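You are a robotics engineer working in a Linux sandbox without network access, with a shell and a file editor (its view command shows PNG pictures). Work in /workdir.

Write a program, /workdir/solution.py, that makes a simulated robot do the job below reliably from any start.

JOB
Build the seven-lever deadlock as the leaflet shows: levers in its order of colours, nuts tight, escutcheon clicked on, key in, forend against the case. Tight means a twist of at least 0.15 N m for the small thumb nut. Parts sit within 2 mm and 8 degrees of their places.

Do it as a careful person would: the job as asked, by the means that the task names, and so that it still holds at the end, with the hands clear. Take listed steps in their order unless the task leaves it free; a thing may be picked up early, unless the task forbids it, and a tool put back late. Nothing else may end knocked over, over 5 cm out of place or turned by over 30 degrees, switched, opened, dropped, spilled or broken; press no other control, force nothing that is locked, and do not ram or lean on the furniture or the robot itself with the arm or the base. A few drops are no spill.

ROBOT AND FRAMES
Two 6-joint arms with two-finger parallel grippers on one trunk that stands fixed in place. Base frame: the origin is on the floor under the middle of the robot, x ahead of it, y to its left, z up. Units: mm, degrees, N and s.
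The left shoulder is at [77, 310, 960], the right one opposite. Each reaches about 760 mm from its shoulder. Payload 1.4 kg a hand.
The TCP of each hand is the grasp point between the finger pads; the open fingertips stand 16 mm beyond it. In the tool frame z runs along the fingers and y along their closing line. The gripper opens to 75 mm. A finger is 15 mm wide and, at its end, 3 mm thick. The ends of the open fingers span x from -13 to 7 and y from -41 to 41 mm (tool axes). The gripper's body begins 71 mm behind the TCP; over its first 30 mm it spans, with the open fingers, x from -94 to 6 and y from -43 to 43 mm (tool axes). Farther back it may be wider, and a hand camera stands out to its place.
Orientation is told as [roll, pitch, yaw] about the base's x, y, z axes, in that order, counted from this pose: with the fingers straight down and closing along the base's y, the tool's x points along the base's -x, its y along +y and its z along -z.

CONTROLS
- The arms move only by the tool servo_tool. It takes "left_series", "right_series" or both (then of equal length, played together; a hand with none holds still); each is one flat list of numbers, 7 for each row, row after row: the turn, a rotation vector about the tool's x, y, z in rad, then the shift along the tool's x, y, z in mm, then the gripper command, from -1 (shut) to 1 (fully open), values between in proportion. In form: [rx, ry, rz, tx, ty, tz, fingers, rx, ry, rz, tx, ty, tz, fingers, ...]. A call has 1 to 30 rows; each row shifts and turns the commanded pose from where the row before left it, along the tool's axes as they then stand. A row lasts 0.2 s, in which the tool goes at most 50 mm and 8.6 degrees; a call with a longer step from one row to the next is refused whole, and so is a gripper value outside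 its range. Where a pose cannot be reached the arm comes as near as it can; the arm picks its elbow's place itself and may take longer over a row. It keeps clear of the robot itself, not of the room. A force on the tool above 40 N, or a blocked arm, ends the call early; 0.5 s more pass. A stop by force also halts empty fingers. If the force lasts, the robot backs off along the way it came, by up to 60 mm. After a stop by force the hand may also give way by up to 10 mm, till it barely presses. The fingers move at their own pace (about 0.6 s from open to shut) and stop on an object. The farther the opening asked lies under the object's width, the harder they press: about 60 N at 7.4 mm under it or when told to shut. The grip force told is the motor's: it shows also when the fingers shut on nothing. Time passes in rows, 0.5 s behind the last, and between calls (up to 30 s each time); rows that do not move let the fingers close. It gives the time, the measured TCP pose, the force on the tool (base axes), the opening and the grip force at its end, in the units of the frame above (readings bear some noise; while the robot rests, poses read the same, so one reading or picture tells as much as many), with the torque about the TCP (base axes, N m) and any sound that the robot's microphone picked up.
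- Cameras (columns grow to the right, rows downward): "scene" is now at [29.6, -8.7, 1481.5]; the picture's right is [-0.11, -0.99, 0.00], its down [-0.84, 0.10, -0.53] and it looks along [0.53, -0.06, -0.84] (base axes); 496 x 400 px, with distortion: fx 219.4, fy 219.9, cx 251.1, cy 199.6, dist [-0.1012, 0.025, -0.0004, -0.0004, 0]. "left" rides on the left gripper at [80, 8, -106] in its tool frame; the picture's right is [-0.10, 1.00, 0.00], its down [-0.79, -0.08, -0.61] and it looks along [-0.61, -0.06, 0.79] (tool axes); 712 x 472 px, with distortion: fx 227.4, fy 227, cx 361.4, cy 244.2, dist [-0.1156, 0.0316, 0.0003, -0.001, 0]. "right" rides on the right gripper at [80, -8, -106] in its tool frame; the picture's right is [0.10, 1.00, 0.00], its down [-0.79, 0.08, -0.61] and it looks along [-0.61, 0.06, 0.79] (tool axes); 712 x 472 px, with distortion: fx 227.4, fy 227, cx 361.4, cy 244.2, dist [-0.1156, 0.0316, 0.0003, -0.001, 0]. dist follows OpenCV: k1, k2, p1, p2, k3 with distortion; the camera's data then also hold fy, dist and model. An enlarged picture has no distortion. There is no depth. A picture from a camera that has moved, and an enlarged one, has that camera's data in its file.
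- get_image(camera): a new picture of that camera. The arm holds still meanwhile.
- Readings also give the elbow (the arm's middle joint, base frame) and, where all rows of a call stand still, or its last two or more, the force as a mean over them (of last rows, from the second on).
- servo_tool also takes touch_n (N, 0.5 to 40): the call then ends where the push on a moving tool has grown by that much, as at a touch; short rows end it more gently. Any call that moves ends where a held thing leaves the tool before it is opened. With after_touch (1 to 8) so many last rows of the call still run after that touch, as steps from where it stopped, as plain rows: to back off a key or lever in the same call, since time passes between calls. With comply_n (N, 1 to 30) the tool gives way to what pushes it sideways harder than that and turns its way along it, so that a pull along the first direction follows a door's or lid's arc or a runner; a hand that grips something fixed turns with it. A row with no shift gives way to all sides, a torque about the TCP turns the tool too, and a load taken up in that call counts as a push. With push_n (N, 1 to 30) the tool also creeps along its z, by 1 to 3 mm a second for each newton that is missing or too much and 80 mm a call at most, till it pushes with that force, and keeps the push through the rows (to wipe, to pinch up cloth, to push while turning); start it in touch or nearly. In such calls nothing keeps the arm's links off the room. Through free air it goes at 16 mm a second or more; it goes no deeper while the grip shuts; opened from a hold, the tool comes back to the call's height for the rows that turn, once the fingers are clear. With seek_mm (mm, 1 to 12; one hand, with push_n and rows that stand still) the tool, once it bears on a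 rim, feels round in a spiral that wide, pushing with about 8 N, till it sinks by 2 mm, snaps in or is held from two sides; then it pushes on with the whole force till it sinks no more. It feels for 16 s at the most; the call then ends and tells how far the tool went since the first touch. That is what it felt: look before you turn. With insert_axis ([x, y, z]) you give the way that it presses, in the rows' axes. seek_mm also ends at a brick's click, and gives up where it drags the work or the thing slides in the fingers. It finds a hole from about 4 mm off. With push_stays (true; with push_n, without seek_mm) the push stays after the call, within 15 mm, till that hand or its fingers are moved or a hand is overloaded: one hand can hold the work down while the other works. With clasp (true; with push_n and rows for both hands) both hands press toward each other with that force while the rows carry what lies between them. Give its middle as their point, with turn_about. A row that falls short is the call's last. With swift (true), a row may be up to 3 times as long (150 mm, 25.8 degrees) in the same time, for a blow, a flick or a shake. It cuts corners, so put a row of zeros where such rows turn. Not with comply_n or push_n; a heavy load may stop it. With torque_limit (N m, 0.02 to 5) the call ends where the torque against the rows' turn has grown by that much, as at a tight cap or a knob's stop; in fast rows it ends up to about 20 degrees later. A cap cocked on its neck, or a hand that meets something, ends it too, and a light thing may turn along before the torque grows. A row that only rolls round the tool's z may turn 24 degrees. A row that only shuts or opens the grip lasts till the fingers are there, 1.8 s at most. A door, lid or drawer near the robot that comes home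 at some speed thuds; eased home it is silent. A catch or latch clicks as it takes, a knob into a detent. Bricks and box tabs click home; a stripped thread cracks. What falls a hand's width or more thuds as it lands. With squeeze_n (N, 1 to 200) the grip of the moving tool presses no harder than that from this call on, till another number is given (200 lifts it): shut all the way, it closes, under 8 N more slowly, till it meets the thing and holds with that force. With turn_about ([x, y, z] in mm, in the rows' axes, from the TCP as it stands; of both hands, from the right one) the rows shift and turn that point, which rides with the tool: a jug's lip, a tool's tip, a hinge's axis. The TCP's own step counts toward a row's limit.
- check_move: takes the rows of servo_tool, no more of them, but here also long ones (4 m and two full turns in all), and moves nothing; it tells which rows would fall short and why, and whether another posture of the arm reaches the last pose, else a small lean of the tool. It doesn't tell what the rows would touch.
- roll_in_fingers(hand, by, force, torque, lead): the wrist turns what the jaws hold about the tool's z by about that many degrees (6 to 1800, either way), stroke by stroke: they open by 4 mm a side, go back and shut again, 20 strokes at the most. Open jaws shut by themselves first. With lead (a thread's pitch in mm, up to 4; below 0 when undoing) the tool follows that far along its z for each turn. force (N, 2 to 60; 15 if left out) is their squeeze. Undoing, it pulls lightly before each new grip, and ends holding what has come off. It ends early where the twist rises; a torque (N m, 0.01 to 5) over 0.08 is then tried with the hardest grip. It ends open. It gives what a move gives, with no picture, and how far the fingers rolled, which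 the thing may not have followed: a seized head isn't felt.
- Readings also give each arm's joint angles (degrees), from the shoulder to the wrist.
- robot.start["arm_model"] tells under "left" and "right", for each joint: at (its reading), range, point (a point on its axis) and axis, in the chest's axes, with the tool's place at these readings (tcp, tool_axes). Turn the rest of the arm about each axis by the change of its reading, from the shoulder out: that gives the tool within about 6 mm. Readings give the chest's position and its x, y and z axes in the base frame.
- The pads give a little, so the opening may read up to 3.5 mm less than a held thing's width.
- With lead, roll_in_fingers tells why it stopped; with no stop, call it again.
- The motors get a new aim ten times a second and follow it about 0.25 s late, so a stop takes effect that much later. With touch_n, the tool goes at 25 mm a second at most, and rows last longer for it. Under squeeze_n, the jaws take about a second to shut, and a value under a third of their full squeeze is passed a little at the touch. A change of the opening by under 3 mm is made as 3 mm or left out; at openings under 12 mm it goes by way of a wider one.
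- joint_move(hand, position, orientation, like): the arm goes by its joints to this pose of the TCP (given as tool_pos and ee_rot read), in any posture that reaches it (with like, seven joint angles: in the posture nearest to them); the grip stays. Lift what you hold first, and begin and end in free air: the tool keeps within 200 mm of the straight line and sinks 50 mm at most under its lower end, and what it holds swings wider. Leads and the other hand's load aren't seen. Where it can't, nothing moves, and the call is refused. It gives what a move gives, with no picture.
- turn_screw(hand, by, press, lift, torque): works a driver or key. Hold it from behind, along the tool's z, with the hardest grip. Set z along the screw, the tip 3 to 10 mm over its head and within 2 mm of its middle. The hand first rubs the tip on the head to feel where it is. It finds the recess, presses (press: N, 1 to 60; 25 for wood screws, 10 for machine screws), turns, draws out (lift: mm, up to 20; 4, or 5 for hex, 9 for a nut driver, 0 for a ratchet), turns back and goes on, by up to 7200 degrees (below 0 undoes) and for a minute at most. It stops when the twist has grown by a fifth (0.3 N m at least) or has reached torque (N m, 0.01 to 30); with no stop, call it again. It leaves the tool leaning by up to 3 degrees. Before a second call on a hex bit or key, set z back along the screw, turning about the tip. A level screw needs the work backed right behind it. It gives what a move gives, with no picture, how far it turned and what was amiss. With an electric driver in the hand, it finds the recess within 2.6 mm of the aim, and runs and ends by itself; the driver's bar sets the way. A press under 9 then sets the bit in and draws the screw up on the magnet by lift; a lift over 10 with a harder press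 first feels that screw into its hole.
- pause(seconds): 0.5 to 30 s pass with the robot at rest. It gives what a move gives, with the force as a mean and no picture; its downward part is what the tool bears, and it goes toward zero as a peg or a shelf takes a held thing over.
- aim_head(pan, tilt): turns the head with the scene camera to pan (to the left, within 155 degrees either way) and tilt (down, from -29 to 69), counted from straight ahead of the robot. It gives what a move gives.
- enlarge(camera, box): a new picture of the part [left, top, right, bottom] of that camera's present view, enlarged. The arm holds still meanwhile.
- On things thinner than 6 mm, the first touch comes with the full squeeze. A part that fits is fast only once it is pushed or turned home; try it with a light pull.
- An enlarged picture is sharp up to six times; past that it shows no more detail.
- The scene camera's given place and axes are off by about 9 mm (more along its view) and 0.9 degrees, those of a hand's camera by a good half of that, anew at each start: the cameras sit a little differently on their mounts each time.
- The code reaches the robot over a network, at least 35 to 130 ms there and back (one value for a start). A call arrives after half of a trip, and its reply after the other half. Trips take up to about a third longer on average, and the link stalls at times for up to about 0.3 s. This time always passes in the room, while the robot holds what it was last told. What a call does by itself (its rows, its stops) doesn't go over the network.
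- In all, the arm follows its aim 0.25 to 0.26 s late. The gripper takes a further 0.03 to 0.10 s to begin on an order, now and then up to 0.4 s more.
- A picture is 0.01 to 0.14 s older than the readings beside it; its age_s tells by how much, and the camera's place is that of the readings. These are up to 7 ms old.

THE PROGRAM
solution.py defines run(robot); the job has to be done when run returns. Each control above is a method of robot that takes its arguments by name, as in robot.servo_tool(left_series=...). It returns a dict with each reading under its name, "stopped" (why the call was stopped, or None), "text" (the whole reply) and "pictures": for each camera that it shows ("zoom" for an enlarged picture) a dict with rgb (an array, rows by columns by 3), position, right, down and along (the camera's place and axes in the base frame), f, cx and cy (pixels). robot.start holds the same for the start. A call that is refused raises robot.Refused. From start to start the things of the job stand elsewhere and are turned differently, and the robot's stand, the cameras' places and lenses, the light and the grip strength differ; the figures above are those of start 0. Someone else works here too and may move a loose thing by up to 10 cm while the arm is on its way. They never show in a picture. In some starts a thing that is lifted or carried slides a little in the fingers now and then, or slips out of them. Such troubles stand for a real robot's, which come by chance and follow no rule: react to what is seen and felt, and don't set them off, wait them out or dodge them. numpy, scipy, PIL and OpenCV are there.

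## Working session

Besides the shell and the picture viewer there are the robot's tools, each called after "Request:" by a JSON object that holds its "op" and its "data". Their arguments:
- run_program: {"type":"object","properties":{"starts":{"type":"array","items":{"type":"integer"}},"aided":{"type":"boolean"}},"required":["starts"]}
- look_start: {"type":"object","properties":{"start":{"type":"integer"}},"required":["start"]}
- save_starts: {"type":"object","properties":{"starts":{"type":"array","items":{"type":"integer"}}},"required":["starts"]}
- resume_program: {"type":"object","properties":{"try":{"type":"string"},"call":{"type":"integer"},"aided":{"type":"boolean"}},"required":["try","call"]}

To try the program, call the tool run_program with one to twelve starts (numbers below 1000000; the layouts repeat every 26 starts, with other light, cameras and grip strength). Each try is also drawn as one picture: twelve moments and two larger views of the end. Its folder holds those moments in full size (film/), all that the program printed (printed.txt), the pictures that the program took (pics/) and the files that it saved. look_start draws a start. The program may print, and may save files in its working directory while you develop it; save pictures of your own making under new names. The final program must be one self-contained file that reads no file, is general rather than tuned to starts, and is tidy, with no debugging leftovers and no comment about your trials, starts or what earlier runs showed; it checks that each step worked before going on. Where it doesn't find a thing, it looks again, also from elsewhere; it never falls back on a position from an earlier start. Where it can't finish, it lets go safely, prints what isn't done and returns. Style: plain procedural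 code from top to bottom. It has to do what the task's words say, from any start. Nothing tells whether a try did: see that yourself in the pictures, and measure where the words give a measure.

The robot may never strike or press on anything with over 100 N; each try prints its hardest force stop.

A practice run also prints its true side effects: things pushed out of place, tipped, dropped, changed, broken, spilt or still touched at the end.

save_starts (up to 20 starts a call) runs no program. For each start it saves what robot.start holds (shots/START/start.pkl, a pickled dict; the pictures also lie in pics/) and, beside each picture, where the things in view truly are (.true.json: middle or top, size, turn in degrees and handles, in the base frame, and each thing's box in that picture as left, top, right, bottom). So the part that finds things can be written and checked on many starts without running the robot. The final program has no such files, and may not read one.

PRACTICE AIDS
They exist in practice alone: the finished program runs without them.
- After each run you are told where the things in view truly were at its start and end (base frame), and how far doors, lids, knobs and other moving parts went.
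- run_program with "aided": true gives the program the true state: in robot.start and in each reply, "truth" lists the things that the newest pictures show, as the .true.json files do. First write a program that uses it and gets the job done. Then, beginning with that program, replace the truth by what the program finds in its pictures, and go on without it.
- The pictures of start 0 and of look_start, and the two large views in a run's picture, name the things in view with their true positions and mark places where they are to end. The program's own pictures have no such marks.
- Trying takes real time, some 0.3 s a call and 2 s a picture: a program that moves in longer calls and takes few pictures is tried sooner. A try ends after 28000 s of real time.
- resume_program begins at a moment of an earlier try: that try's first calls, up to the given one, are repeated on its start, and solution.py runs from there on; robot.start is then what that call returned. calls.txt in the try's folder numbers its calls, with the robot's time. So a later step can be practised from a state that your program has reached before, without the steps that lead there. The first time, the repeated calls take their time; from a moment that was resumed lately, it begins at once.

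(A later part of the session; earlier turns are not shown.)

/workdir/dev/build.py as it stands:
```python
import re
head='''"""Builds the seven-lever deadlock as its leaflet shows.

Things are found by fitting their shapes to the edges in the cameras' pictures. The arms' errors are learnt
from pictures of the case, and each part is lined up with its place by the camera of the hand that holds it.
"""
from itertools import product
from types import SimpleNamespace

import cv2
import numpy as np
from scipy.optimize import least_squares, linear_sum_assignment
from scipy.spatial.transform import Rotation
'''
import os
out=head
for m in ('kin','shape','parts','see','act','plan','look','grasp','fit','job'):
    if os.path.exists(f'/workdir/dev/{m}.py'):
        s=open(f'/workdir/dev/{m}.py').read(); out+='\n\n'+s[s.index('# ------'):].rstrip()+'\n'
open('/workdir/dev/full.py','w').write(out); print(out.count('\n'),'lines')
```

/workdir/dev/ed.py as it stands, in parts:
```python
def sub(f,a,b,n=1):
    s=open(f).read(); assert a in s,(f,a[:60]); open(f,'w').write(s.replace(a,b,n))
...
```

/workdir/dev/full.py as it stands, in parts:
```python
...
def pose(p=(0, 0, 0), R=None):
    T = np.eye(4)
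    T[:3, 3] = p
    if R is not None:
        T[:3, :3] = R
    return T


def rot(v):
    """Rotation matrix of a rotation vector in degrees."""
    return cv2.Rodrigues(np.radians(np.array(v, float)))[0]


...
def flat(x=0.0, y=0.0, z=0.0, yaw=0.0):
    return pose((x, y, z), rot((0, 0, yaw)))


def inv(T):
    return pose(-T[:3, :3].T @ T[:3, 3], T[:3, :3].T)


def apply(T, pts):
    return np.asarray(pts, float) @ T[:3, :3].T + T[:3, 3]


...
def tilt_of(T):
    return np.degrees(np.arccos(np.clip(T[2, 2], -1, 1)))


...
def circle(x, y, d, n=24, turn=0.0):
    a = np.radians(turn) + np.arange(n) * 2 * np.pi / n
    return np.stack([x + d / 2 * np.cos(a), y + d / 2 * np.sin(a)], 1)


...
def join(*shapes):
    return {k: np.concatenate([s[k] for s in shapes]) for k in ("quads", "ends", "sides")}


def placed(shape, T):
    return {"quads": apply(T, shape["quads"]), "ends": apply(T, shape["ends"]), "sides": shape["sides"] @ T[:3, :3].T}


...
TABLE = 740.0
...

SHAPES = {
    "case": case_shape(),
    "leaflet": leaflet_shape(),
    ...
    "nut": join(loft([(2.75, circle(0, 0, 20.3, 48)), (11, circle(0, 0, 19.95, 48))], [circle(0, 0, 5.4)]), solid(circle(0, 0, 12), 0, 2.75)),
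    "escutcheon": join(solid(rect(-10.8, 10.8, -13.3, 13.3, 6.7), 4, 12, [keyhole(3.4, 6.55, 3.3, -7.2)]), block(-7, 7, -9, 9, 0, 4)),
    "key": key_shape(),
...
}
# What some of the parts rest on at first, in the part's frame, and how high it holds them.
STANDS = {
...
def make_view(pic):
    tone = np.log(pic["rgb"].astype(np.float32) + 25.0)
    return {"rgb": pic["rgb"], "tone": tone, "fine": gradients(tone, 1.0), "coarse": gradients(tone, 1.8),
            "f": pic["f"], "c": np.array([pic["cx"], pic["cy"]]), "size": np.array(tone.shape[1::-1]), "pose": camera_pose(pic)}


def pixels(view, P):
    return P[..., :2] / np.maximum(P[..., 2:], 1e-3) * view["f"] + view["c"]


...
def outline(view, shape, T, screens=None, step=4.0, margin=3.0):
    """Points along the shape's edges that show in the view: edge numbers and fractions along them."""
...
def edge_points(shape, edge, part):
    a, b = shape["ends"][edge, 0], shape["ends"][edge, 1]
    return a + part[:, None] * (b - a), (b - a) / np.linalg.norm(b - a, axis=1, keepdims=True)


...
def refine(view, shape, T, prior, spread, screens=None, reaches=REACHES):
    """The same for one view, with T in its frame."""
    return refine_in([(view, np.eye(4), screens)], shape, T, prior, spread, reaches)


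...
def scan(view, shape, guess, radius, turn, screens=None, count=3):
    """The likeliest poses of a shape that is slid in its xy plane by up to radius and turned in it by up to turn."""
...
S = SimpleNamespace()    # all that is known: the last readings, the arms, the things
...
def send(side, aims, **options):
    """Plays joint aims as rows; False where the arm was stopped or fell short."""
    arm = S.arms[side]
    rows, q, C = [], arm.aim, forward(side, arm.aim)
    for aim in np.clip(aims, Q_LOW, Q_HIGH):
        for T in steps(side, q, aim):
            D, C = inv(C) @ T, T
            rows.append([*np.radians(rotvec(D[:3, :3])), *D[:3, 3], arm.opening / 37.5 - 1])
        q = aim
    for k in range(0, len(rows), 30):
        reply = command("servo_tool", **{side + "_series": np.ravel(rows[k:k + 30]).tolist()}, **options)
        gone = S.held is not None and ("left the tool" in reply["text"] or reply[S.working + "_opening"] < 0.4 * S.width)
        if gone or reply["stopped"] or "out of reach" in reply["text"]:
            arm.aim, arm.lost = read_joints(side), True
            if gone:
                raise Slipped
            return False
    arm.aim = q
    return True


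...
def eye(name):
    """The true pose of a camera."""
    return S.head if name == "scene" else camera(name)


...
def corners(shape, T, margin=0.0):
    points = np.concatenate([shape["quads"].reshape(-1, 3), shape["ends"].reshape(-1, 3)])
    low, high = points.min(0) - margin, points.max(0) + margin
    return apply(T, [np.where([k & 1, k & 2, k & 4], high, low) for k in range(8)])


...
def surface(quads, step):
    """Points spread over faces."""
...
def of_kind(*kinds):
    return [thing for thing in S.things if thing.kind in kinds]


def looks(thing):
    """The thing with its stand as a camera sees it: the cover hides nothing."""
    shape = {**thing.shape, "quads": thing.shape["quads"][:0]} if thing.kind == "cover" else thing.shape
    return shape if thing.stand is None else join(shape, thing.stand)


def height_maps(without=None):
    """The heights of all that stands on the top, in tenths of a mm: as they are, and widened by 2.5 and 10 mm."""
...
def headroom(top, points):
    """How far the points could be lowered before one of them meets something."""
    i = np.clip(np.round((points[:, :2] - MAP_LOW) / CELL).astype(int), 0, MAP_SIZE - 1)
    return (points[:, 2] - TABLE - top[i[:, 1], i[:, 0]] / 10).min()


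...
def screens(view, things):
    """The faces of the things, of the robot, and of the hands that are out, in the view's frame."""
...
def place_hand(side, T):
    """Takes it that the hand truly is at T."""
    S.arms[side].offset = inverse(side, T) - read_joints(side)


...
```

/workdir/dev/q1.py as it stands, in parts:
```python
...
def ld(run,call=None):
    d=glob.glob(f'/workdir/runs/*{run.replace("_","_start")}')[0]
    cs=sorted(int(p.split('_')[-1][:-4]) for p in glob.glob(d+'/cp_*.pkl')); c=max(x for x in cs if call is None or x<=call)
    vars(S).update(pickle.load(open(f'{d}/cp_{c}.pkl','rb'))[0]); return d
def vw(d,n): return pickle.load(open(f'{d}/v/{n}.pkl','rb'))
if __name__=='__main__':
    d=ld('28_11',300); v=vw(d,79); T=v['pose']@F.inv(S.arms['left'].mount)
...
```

View /workdir/pics/m.png

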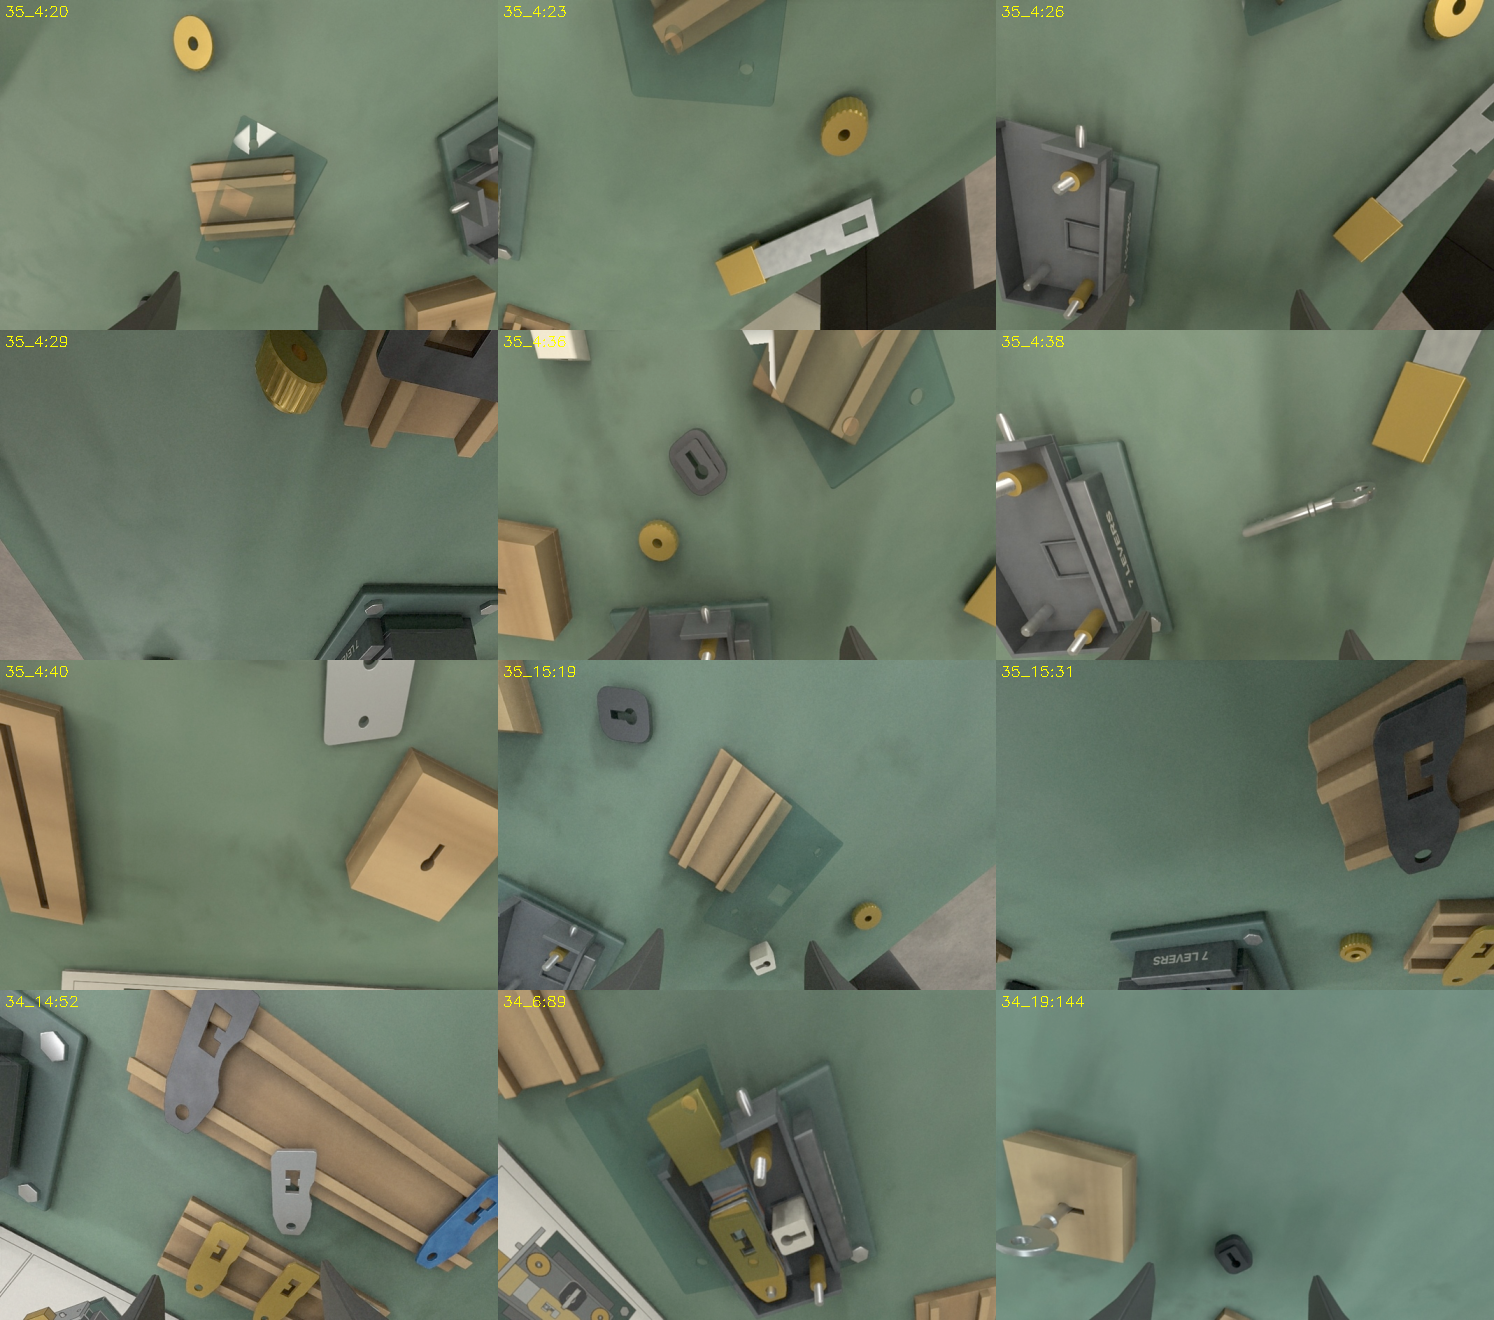

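```bash
cd /workdir/dev; mkdir -p bak35; cp kin.py shape.py parts.py see.py act.py plan.py look.py grasp.py fit.py job.py bak35/; cat > e.py <<'E'
from ed import *
sub('parts.py','''SHAPES = {
''','''def resting(kind, turn):
    """A part's pose, turned so, on a level top with its middle over the origin."""
    points = apply(pose(R=rot(turn)), SHAPES[kind]["quads"]).reshape(-1, 3)
    return pose(-np.r_[points[:, :2].min(0) / 2 + points[:, :2].max(0) / 2, points[:, 2].min()], rot(turn))


SHAPES = {
''')
sub('parts.py','''# What some of the parts rest on''','''# The turns in which a part may come to lie when it falls, and all its rests: upright, and turned so.
SIDES = [(90, 0, 0), (-90, 0, 0), (0, 90, 0), (0, -90, 0)]
TUMBLES = {
    "guide": SIDES,
    "slide": [*SIDES[:2], (142, 0, 0), (-142, 0, 0)],
    "lever": [(180, 0, 0)],
    "cover": [(180, 0, 0)],
    "nut": [SIDES[0], (180, 0, 0)],
    "escutcheon": [*SIDES, (180, 0, 0)],
    "key": [*SIDES[2:], (87, 0, 0)],
    "forend": SIDES[2:],
}
RESTS = {kind: [np.eye(4)] + [resting(kind, turn) for turn in turns] for kind, turns in TUMBLES.items()}
# What some of the parts rest on''')
E
python3 e.py; python3 build.py; cat > f1.py <<'E'
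import sys,time,cv2
from q1 import *
from full import *
def view_of(d,n):
    v=vw(d,n); rgb=cv2.imdecode(v['png'],1); P=v['pose']
    return {**F.make_view(dict(rgb=rgb,f=v['f'],cx=v['c'][0],cy=v['c'][1],position=P[:3,3],right=P[:3,0],down=P[:3,1],along=P[:3,2])),'name':v['name'],'hand':v['hand'],'opening':v['opening']}
CASES=[('35_4',66,20,4,(351,-172,760)),('35_4',88,23,5,(230,-80,750)),('35_4',121,29,15,(309,167,750)),('35_4',157,36,14,(414,-129,746)),('35_4',167,38,2,(296,-9,752)),
('35_15',62,19,'cover',(366,-115,751)),('35_15',118,31,'nut',(476,163,745)),('35_15',152,37,'escutcheon',None),('35_15',163,39,'key',(314,12,743)),('35_15',179,41,'forend',(425,-234,742)),
('34_14',161,52,None,(441,140,753)),('34_6',350,89,None,None),('34_19',588,144,None,(552,-205,746)),('34_6',207,58,None,(454,105,758)),('34_6',265,70,None,(562,254,759))]
def load(c):
    run,call,n,k,tr=c; d=ld(run,call); S.watching=None; S.held=None; view=view_of(d,n)
    t=S.things[k] if isinstance(k,int) else of_kind(k)[0] if k else [t for t in S.order if not t.built][0]
    if t.stand is not None: S.stands.append(placed(t.stand,t.pose)); t.stand=None
    S.working=view['name']; F.place_hand(view['name'],view['hand']); S.now[view['name']+'_opening']=view['opening']
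    tr=np.array(tr,float) if tr else t.pose[:3,3] if k else of_kind('case')[0].pose[:3,3]+(20,-34,50)
    return view,t,tr
def draw(view,items):
    im=(255*(view['rgb']/255.)**.7).astype(np.uint8)
    for (shape,T),col in zip(items,[(0,255,255),(255,0,255),(255,0,0)]):
        X,_=edge_points(shape,*outline(view,shape,T,None,step=4))
        for p in pixels(view,apply(T,X)): cv2.circle(im,(int(p[0]*16),int(p[1]*16)),14,col,-1,cv2.LINE_AA,4)
    return im[...,::-1]
if __name__=='__main__':
    ims=[]
    for c in CASES:
        view,t,tr=load(c); t0=time.time(); C=inv(view['pose']); hide=screens(view,[]); top=height_maps(t)['tight']; out=[]
        centre=tr+(20,-15,0)
        for i,Q in enumerate(RESTS[t.kind]):
            shape=placed(looks(t),Q)
            for h in (0,16,32,48):
                for g in scan(view,shape,C@flat(*centre[:2],TABLE+h),70,180,hide,4):
                    T,s=refine(view,shape,g,g,(10,10,5,5,5,8),hide)
                    n=len(outline(view,shape,T,hide)[0]); W=view['pose']@T@Q
                    out.append((s,n,i,h,np.linalg.norm(corners(t.shape,W).mean(0)-tr),tilt_of(view['pose']@T),headroom(top,apply(W,surface(t.shape['quads'],4))),T@Q))
        out.sort(key=lambda o:-o[0]); print(c[:3],t.kind,f'{time.time()-t0:.1f}s')
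        good=[o for o in out if o[4]<12][:3]; bad=[o for o in out if o[4]>=12][:3]
        for nm,l in(('  ok ',good),('  bad',bad)): print(nm,' | '.join('s%.2f n%d r%d h%d d%.0f t%.0f hr%.0f'%o[:7] for o in l))
        ims.append(cv2.resize(draw(view,[(t.shape,l[0][-1]) for l in (good,bad) if l]),(498,330),interpolation=cv2.INTER_AREA))
    cv2.imwrite('/workdir/pics/m.png',np.vstack([np.hstack(ims[i:i+3]) for i in range(0,15,3)]))
E
python3 f1.py
```

```text
1999 lines
('35_4', 66, 20) cover 8.2s
  ok  s0.72 n318 r0 h32 d6 t1 hr-2 | s0.72 n318 r0 h16 d6 t1 hr-3 | s0.71 n317 r0 h0 d6 t0 hr-3
  bad s0.40 n301 r0 h0 d29 t1 hr-27 | s0.37 n403 r1 h48 d25 t3 hr23 | s0.35 n330 r1 h0 d28 t5 hr-23
('35_4', 88, 23) slide 19.5s
  ok  s0.82 n289 r4 h0 d3 t6 hr-2 | s0.81 n292 r4 h0 d3 t6 hr-2 | s0.81 n292 r4 h0 d3 t6 hr-2
  bad s0.60 n95 r1 h32 d53 t3 hr-121 | s0.57 n397 r3 h48 d75 t7 hr48 | s0.56 n428 r3 h48 d81 t7 hr40
('35_4', 121, 29) nut 9.7s
  ok  s0.66 n136 r1 h0 d5 t2 hr-1 | s0.38 n150 r1 h0 d7 t2 hr-1 | s0.32 n192 r2 h0 d8 t8 hr-1
  bad s0.40 n86 r1 h48 d93 t1 hr49 | s0.40 n141 r1 h16 d14 t1 hr11 | s0.38 n51 r1 h48 d110 t3 hr48
('35_4', 157, 36) escutcheon 17.0s
  ok  s0.73 n163 r5 h0 d8 t1 hr3 | s0.73 n143 r0 h0 d7 t3 hr-1 | s0.73 n163 r5 h0 d8 t1 hr3
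  bad s0.56 n136 r2 h32 d64 t8 hr13 | s0.54 n127 r3 h16 d54 t8 hr-7 | s0.54 n128 r4 h16 d54 t8 hr-7
('35_4', 167, 38) key 13.4s
  ok  s0.52 n171 r3 h0 d6 t2 hr-2 | s0.32 n224 r2 h0 d11 t2 hr-1 | s0.29 n211 r1 h0 d11 t2 hr-0
  bad s0.47 n220 r3 h48 d102 t5 hr47 | s0.43 n226 r3 h48 d102 t4 hr47 | s0.39 n178 r3 h16 d12 t3 hr9
('35_15', 62, 19) cover 6.1s
  ok  s0.47 n295 r0 h0 d10 t3 hr-20 | s0.37 n308 r0 h16 d2 t3 hr-6 | s0.34 n317 r1 h16 d5 t1 hr-5
  bad s0.47 n377 r1 h0 d26 t6 hr-13 | s0.46 n300 r0 h0 d12 t6 hr-23 | s0.46 n297 r1 h0 d12 t5 hr-23
('35_15', 118, 31) nut 2.8s
  ok  s0.72 n58 r0 h0 d5 t4 hr-1 | s0.71 n58 r0 h0 d5 t4 hr-1 | s0.71 n80 r2 h0 d3 t4 hr0
  bad s0.53 n69 r0 h16 d31 t7 hr14 | s0.52 n69 r0 h16 d31 t7 hr14 | s0.50 n68 r0 h16 d31 t8 hr14
('35_15', 152, 37) escutcheon 5.1s
  ok  
  bad s0.78 n90 r0 h0 d92 t2 hr-0 | s0.68 n102 r3 h32 d75 t11 hr1 | s0.67 n103 r3 h16 d90 t9 hr-11
('35_15', 163, 39) key 5.3s
  ok  s0.51 n136 r2 h0 d8 t3 hr-0 | s0.45 n143 r1 h0 d5 t5 hr-1
  bad s0.51 n68 r0 h48 d82 t7 hr47 | s0.49 n24 r3 h0 d55 t1 hr2 | s0.49 n69 r2 h0 d47 t2 hr-1
('35_15', 179, 41) forend 13.8s
  ok  s0.79 n332 r1 h0 d9 t1 hr-3 | s0.79 n335 r1 h0 d9 t1 hr-3 | s0.71 n341 r1 h0 d9 t5 hr-6
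  bad s0.51 n311 r2 h0 d21 t4 hr-4 | s0.48 n316 r2 h16 d20 t4 hr-2 | s0.46 n347 r2 h16 d13 t2 hr7
('34_14', 161, 52) lever 4.4s
  ok  
  bad s0.62 n172 r0 h16 d58 t2 hr-5 | s0.58 n168 r1 h16 d58 t2 hr-6 | s0.53 n165 r0 h0 d63 t6 hr-17
('34_6', 350, 89) cover 12.9s
  ok  s0.55 n554 r0 h48 d1 t1 hr1 | s0.46 n571 r1 h48 d1 t1 hr1 | s0.44 n548 r1 h48 d1 t1 hr1
  bad s0.48 n395 r1 h32 d59 t9 hr-40 | s0.46 n431 r0 h32 d50 t3 hr-34 | s0.45 n400 r0 h16 d64 t6 hr-54
('34_19', 588, 144) escutcheon 8.9s
  ok  s0.71 n112 r5 h0 d2 t2 hr-1 | s0.67 n87 r0 h0 d3 t1 hr-3 | s0.66 n112 r5 h0 d3 t3 hr-1
  bad s0.48 n120 r5 h16 d18 t5 hr15 | s0.47 n124 r5 h16 d19 t4 hr14 | s0.46 n125 r5 h16 d18 t4 hr14
('34_6', 207, 58) lever 8.2s
  ok  s0.57 n255 r1 h16 d1 t0 hr-2 | s0.56 n253 r1 h0 d3 t2 hr-4 | s0.54 n255 r1 h32 d3 t4 hr0
  bad s0.38 n234 r1 h0 d15 t8 hr-16 | s0.37 n243 r0 h0 d12 t8 hr-16 | s0.36 n277 r1 h32 d36 t8 hr10
('34_6', 265, 70) lever 5.5s
  ok  s0.59 n243 r0 h0 d11 t8 hr-11 | s0.58 n244 r0 h16 d6 t4 hr-6 | s0.53 n244 r1 h0 d11 t8 hr-11
  bad s0.57 n203 r0 h16 d65 t1 hr-6 | s0.54 n205 r1 h16 d65 t1 hr-6 | s0.51 n201 r0 h0 d72 t8 hr-18
```

View /workdir/pics/m.png

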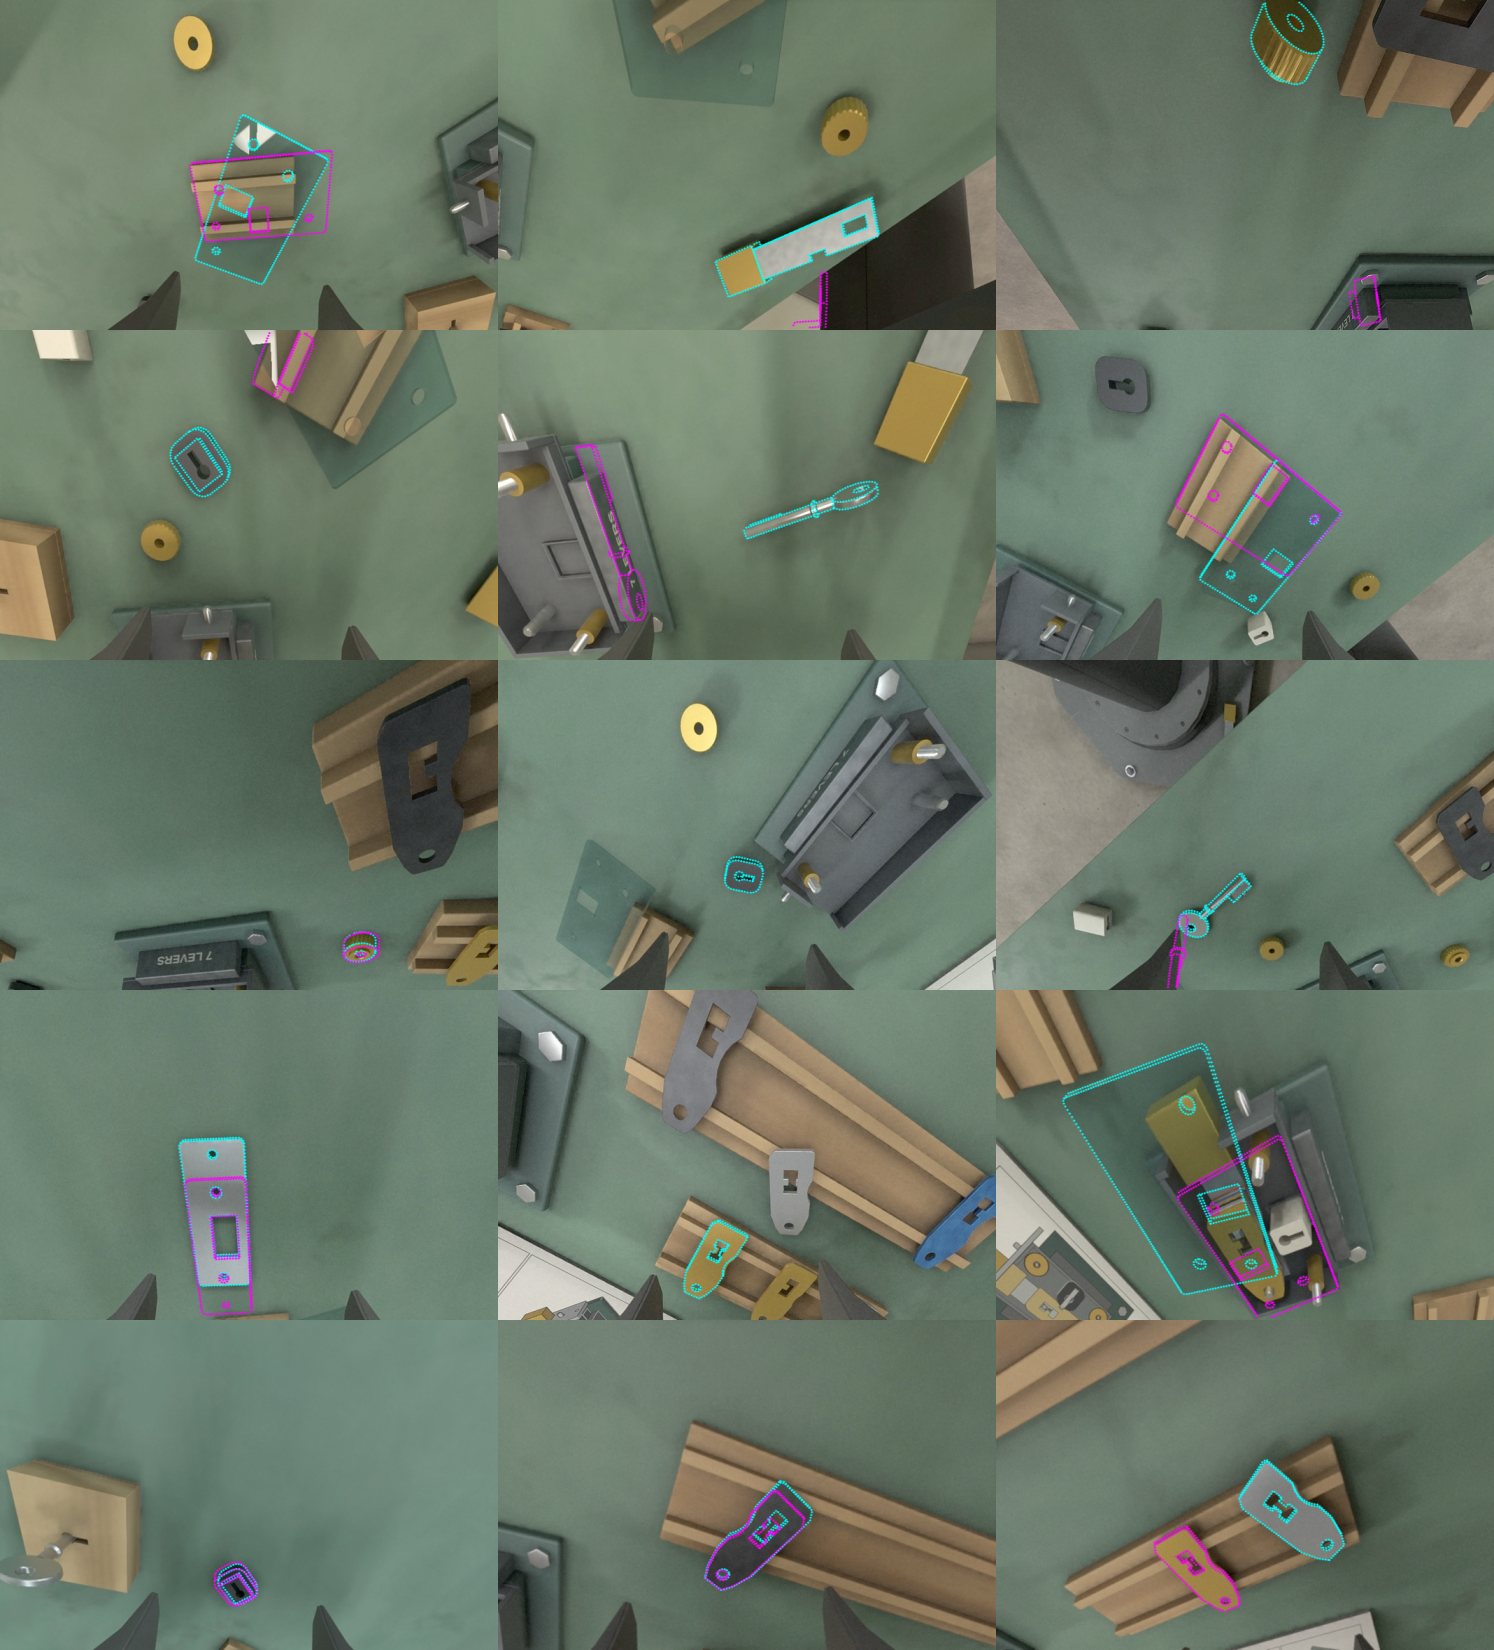

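```bash
cd /workdir/dev; grep -h "seated cover" ../runs/03[2-4]*/log.txt | cut -c1-90 | head -20; grep -h "locate \(key\|forend\|cover\)" ../runs/034*/log.txt | cut -c1-70 | head -30; cat p2.py build.py
```

```text
289 576s v84 seated cover 0.64 0.64 [-0.2 -0.1 0.3|0.3 0.2 0.0]
346 732s v90 seated cover 0.49 0.49 [0.2 -0.0 -0.0|-0.0 0.0 -0.1]
269 567s v79 seated cover 0.52 0.52 [-0.3 -0.1 0.2|1.1 0.3 0.9]
280 568s v85 seated cover 0.75 0.75 [0.2 0.0 0.9|0.6 0.5 -0.1]
316 714s v85 seated cover 0.59 0.59 [-0.2 -0.5 0.2|-0.2 0.1 0.1]
282 636s v82 seated cover 0.72 0.72 [-0.2 -0.0 0.5|-0.1 -0.0 0.1]
271 630s v77 seated cover 0.62 0.62 [0.6 -0.0 -0.8|0.6 -0.1 0.3]
302 685s v83 seated cover 0.65 0.65 [0.2 0.4 0.0|0.2 -0.1 0.0]
284 670s v83 seated cover 0.59 0.59 [0.3 -0.2 -0.0|1.0 0.1 -0.0]
298 708s v83 seated cover 0.68 0.68 [-0.1 0.2 0.6|0.0 0.0 0.1]
340 789s v104 seated cover 0.70 0.70 [0.2 0.6 -1.1|0.1 -0.7 -0.1]
397 1044s v99 seated cover 0.58 0.58 [0.3 0.3 0.3|0.3 0.0 0.1]
267 594s v79 seated cover 0.63 0.63 [0.3 0.4 0.2|0.0 -0.1 -0.1]
273 663s v81 seated cover 0.67 0.67 [0.1 0.1 0.3|-0.2 -0.0 0.0]
264 598s v77 locate cover (0.69 0.62) [-0.2 3.7 2.8|-0.4 0.1 -0.1]
627 1733s v159 locate key (0.78 0.71) [2.0 1.9 -1.7|0.0 -0.3 -0.2]
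654 1805s v167 locate forend (0.85 0.85) [1.3 2.1 -2.4|0.1 -0.5 -0.3]
252 590s v72 locate cover (0.57 0.52) [-0.2 3.0 1.4|-0.1 -0.3 0.2]
598 1676s v143 locate key (0.76 0.68) [0.4 0.5 -0.9|0.0 -0.1 -0.1]
623 1744s v151 locate forend (0.76 0.75) [-0.0 -1.4 -2.8|-0.3 -0.4 0.1
283 642s v78 locate cover (0.70 0.62) [-1.2 -0.1 -1.8|-0.3 -0.2 0.2]
601 1609s v153 locate key (0.81 0.73) [1.2 1.1 -0.5|-0.4 -0.1 -0.3]
633 1702s v161 locate forend (0.86 0.86) [2.2 0.5 -1.0|-0.5 -0.2 -0.5]
265 630s v78 locate cover (0.64 0.57) [-3.7 -1.0 -1.4|-0.1 0.2 0.8]
675 1825s v163 locate key (0.84 0.77) [0.6 0.8 -0.4|0.3 -0.1 0.0]
715 1937s v181 locate forend (0.76 0.75) [0.1 0.7 -0.1|0.2 -0.7 -0.8]
280 673s v78 locate cover (0.66 0.60) [-1.6 1.4 3.1|0.2 -0.2 0.6]
605 1674s v153 locate key (0.74 0.66) [0.4 1.5 -0.6|-0.7 -0.1 0.1]
630 1743s v161 locate forend (0.80 0.80) [-0.1 0.5 -1.5|-0.5 -0.3 0.6]
321 746s v99 locate cover (0.78 0.69) [-4.1 -2.5 -1.9|-0.3 0.1 0.8]
709 1812s v185 locate key (0.81 0.71) [0.2 0.6 0.1|-0.0 -0.4 0.1]
737 1887s v193 locate forend (0.82 0.82) [-1.1 -0.5 -1.1|-0.0 -0.3 0.2
373 983s v92 locate cover (0.71 0.63) [-2.7 0.4 -2.6|-0.4 -0.7 0.7]
694 1967s v167 locate key (0.80 0.73) [-0.1 -0.6 -0.3|-0.9 0.1 -0.0]
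723 2048s v177 locate forend (0.79 0.79) [-1.0 -1.1 -0.1|-0.5 -0.2 -0.
249 557s v74 locate cover (0.68 0.61) [-0.9 -0.8 -2.3|0.0 -0.4 0.7]
567 1508s v145 locate key (0.83 0.75) [0.6 1.3 -0.1|-0.0 -0.3 -0.1]
594 1578s v153 locate forend (0.95 0.95) [1.5 0.9 0.0|0.0 -0.4 0.1]
341 857s v87 locate cover (0.74 0.65) [-2.0 -2.4 -2.1|-0.6 -0.2 0.6]
251 611s v76 locate cover (0.69 0.62) [-0.2 1.0 -1.2|-0.4 -0.1 -0.0]
import pickle,sys,time,numpy as np,full as F
from full import S,SimpleNamespace as NS
np.set_printoptions(precision=1,suppress=True,linewidth=200)
S.arms={s:NS(usual=np.zeros(6)) for s in F.SIGN}
L=pickle.load(open('layouts.pkl','rb'))
NM={'deadlock slide':'slide','key guide':'guide','keyhole escutcheon':'escutcheon','deadlock lever':'lever','small thumb nut':'nut','deadlock cover':'cover','deadlock key':'key','deadlock forend':'forend'}
def setup(n):
    cx,cy=L[n]['case']
    S.things=[NS(kind='case',shape=F.SHAPES['case'],stand=None,built=True,pose=F.flat(cx,cy,740,-90))]; S.stands=[]; S.held=None; S.working=None
    for t in L[n]['things']:
        k=NM.get(t['name'])
        if k: S.things.append(NS(kind=k,shape=F.SHAPES[k],stand=F.STANDS[k][1] if k in F.STANDS else None,built=False,missed=[],pose=F.flat(*t['centre'][:2],t['foot_top_z'][0],t['yaw']),colour=np.zeros(3)))
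    S.colours=np.zeros((7,3)); return F.build_order()
def done(t):
    if t.stand is not None: S.stands.append(F.placed(t.stand,t.pose))
    t.pose=t.seat; t.stand=None; t.built=True
if __name__=='__main__':
  for n in range(20):
    O=setup(n)
    for t in O[:-1]: done(t)
    t=O[-1]; maps=(F.height_maps(),F.height_maps(t)); out=[]
    for side in F.SIGN:
      for yaw in (90,-90):
        a=b=c=''
        for lean in range(-80,81,10):
            G=F.pose(R=F.rot((0,0,yaw))@F.FINGERS_DOWN@F.rot((0,lean,0)))@F.flat(-.4,0,-10); G=F.shifted(G,(0,-40,18-F.apply(G,F.TIP_CORNERS)[:,2].min()))
            g=NS(pose=G,width=4); p=F.pick_cost(side,g,t.pose,maps)[0]<np.inf; s=F.seat_cost(side,g,t,maps[1])[0]<np.inf
            rp=F.reach_cost(side,[t.pose@G])<np.inf; rs=F.reach_cost(side,[t.seat@G])<np.inf
            a+='P' if p else '-' if rp else '.'; b+='S' if s else '-' if rs else '.'
        if yaw==90: out.append(a+' '+b)
    print(f'{n:2}',*out,t.pose[:2,3],L[n]['case'][0].round(),sep='  ')
import re
head='''"""Builds the seven-lever deadlock as its leaflet shows.

Things are found by fitting their shapes to the edges in the cameras' pictures. The arms' errors are learnt
from pictures of the case, and each part is lined up with its place by the camera of the hand that holds it.
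"""
from itertools import product
from types import SimpleNamespace

import cv2
import numpy as np
from scipy.optimize import least_squares, linear_sum_assignment
from scipy.spatial.transform import Rotation
'''
import os
out=head
for m in ('kin','shape','parts','see','act','plan','look','grasp','fit','job'):
    if os.path.exists(f'/workdir/dev/{m}.py'):
        s=open(f'/workdir/dev/{m}.py').read(); out+='\n\n'+s[s.index('# ------'):].rstrip()+'\n'
open('/workdir/dev/full.py','w').write(out); print(out.count('\n'),'lines')
```

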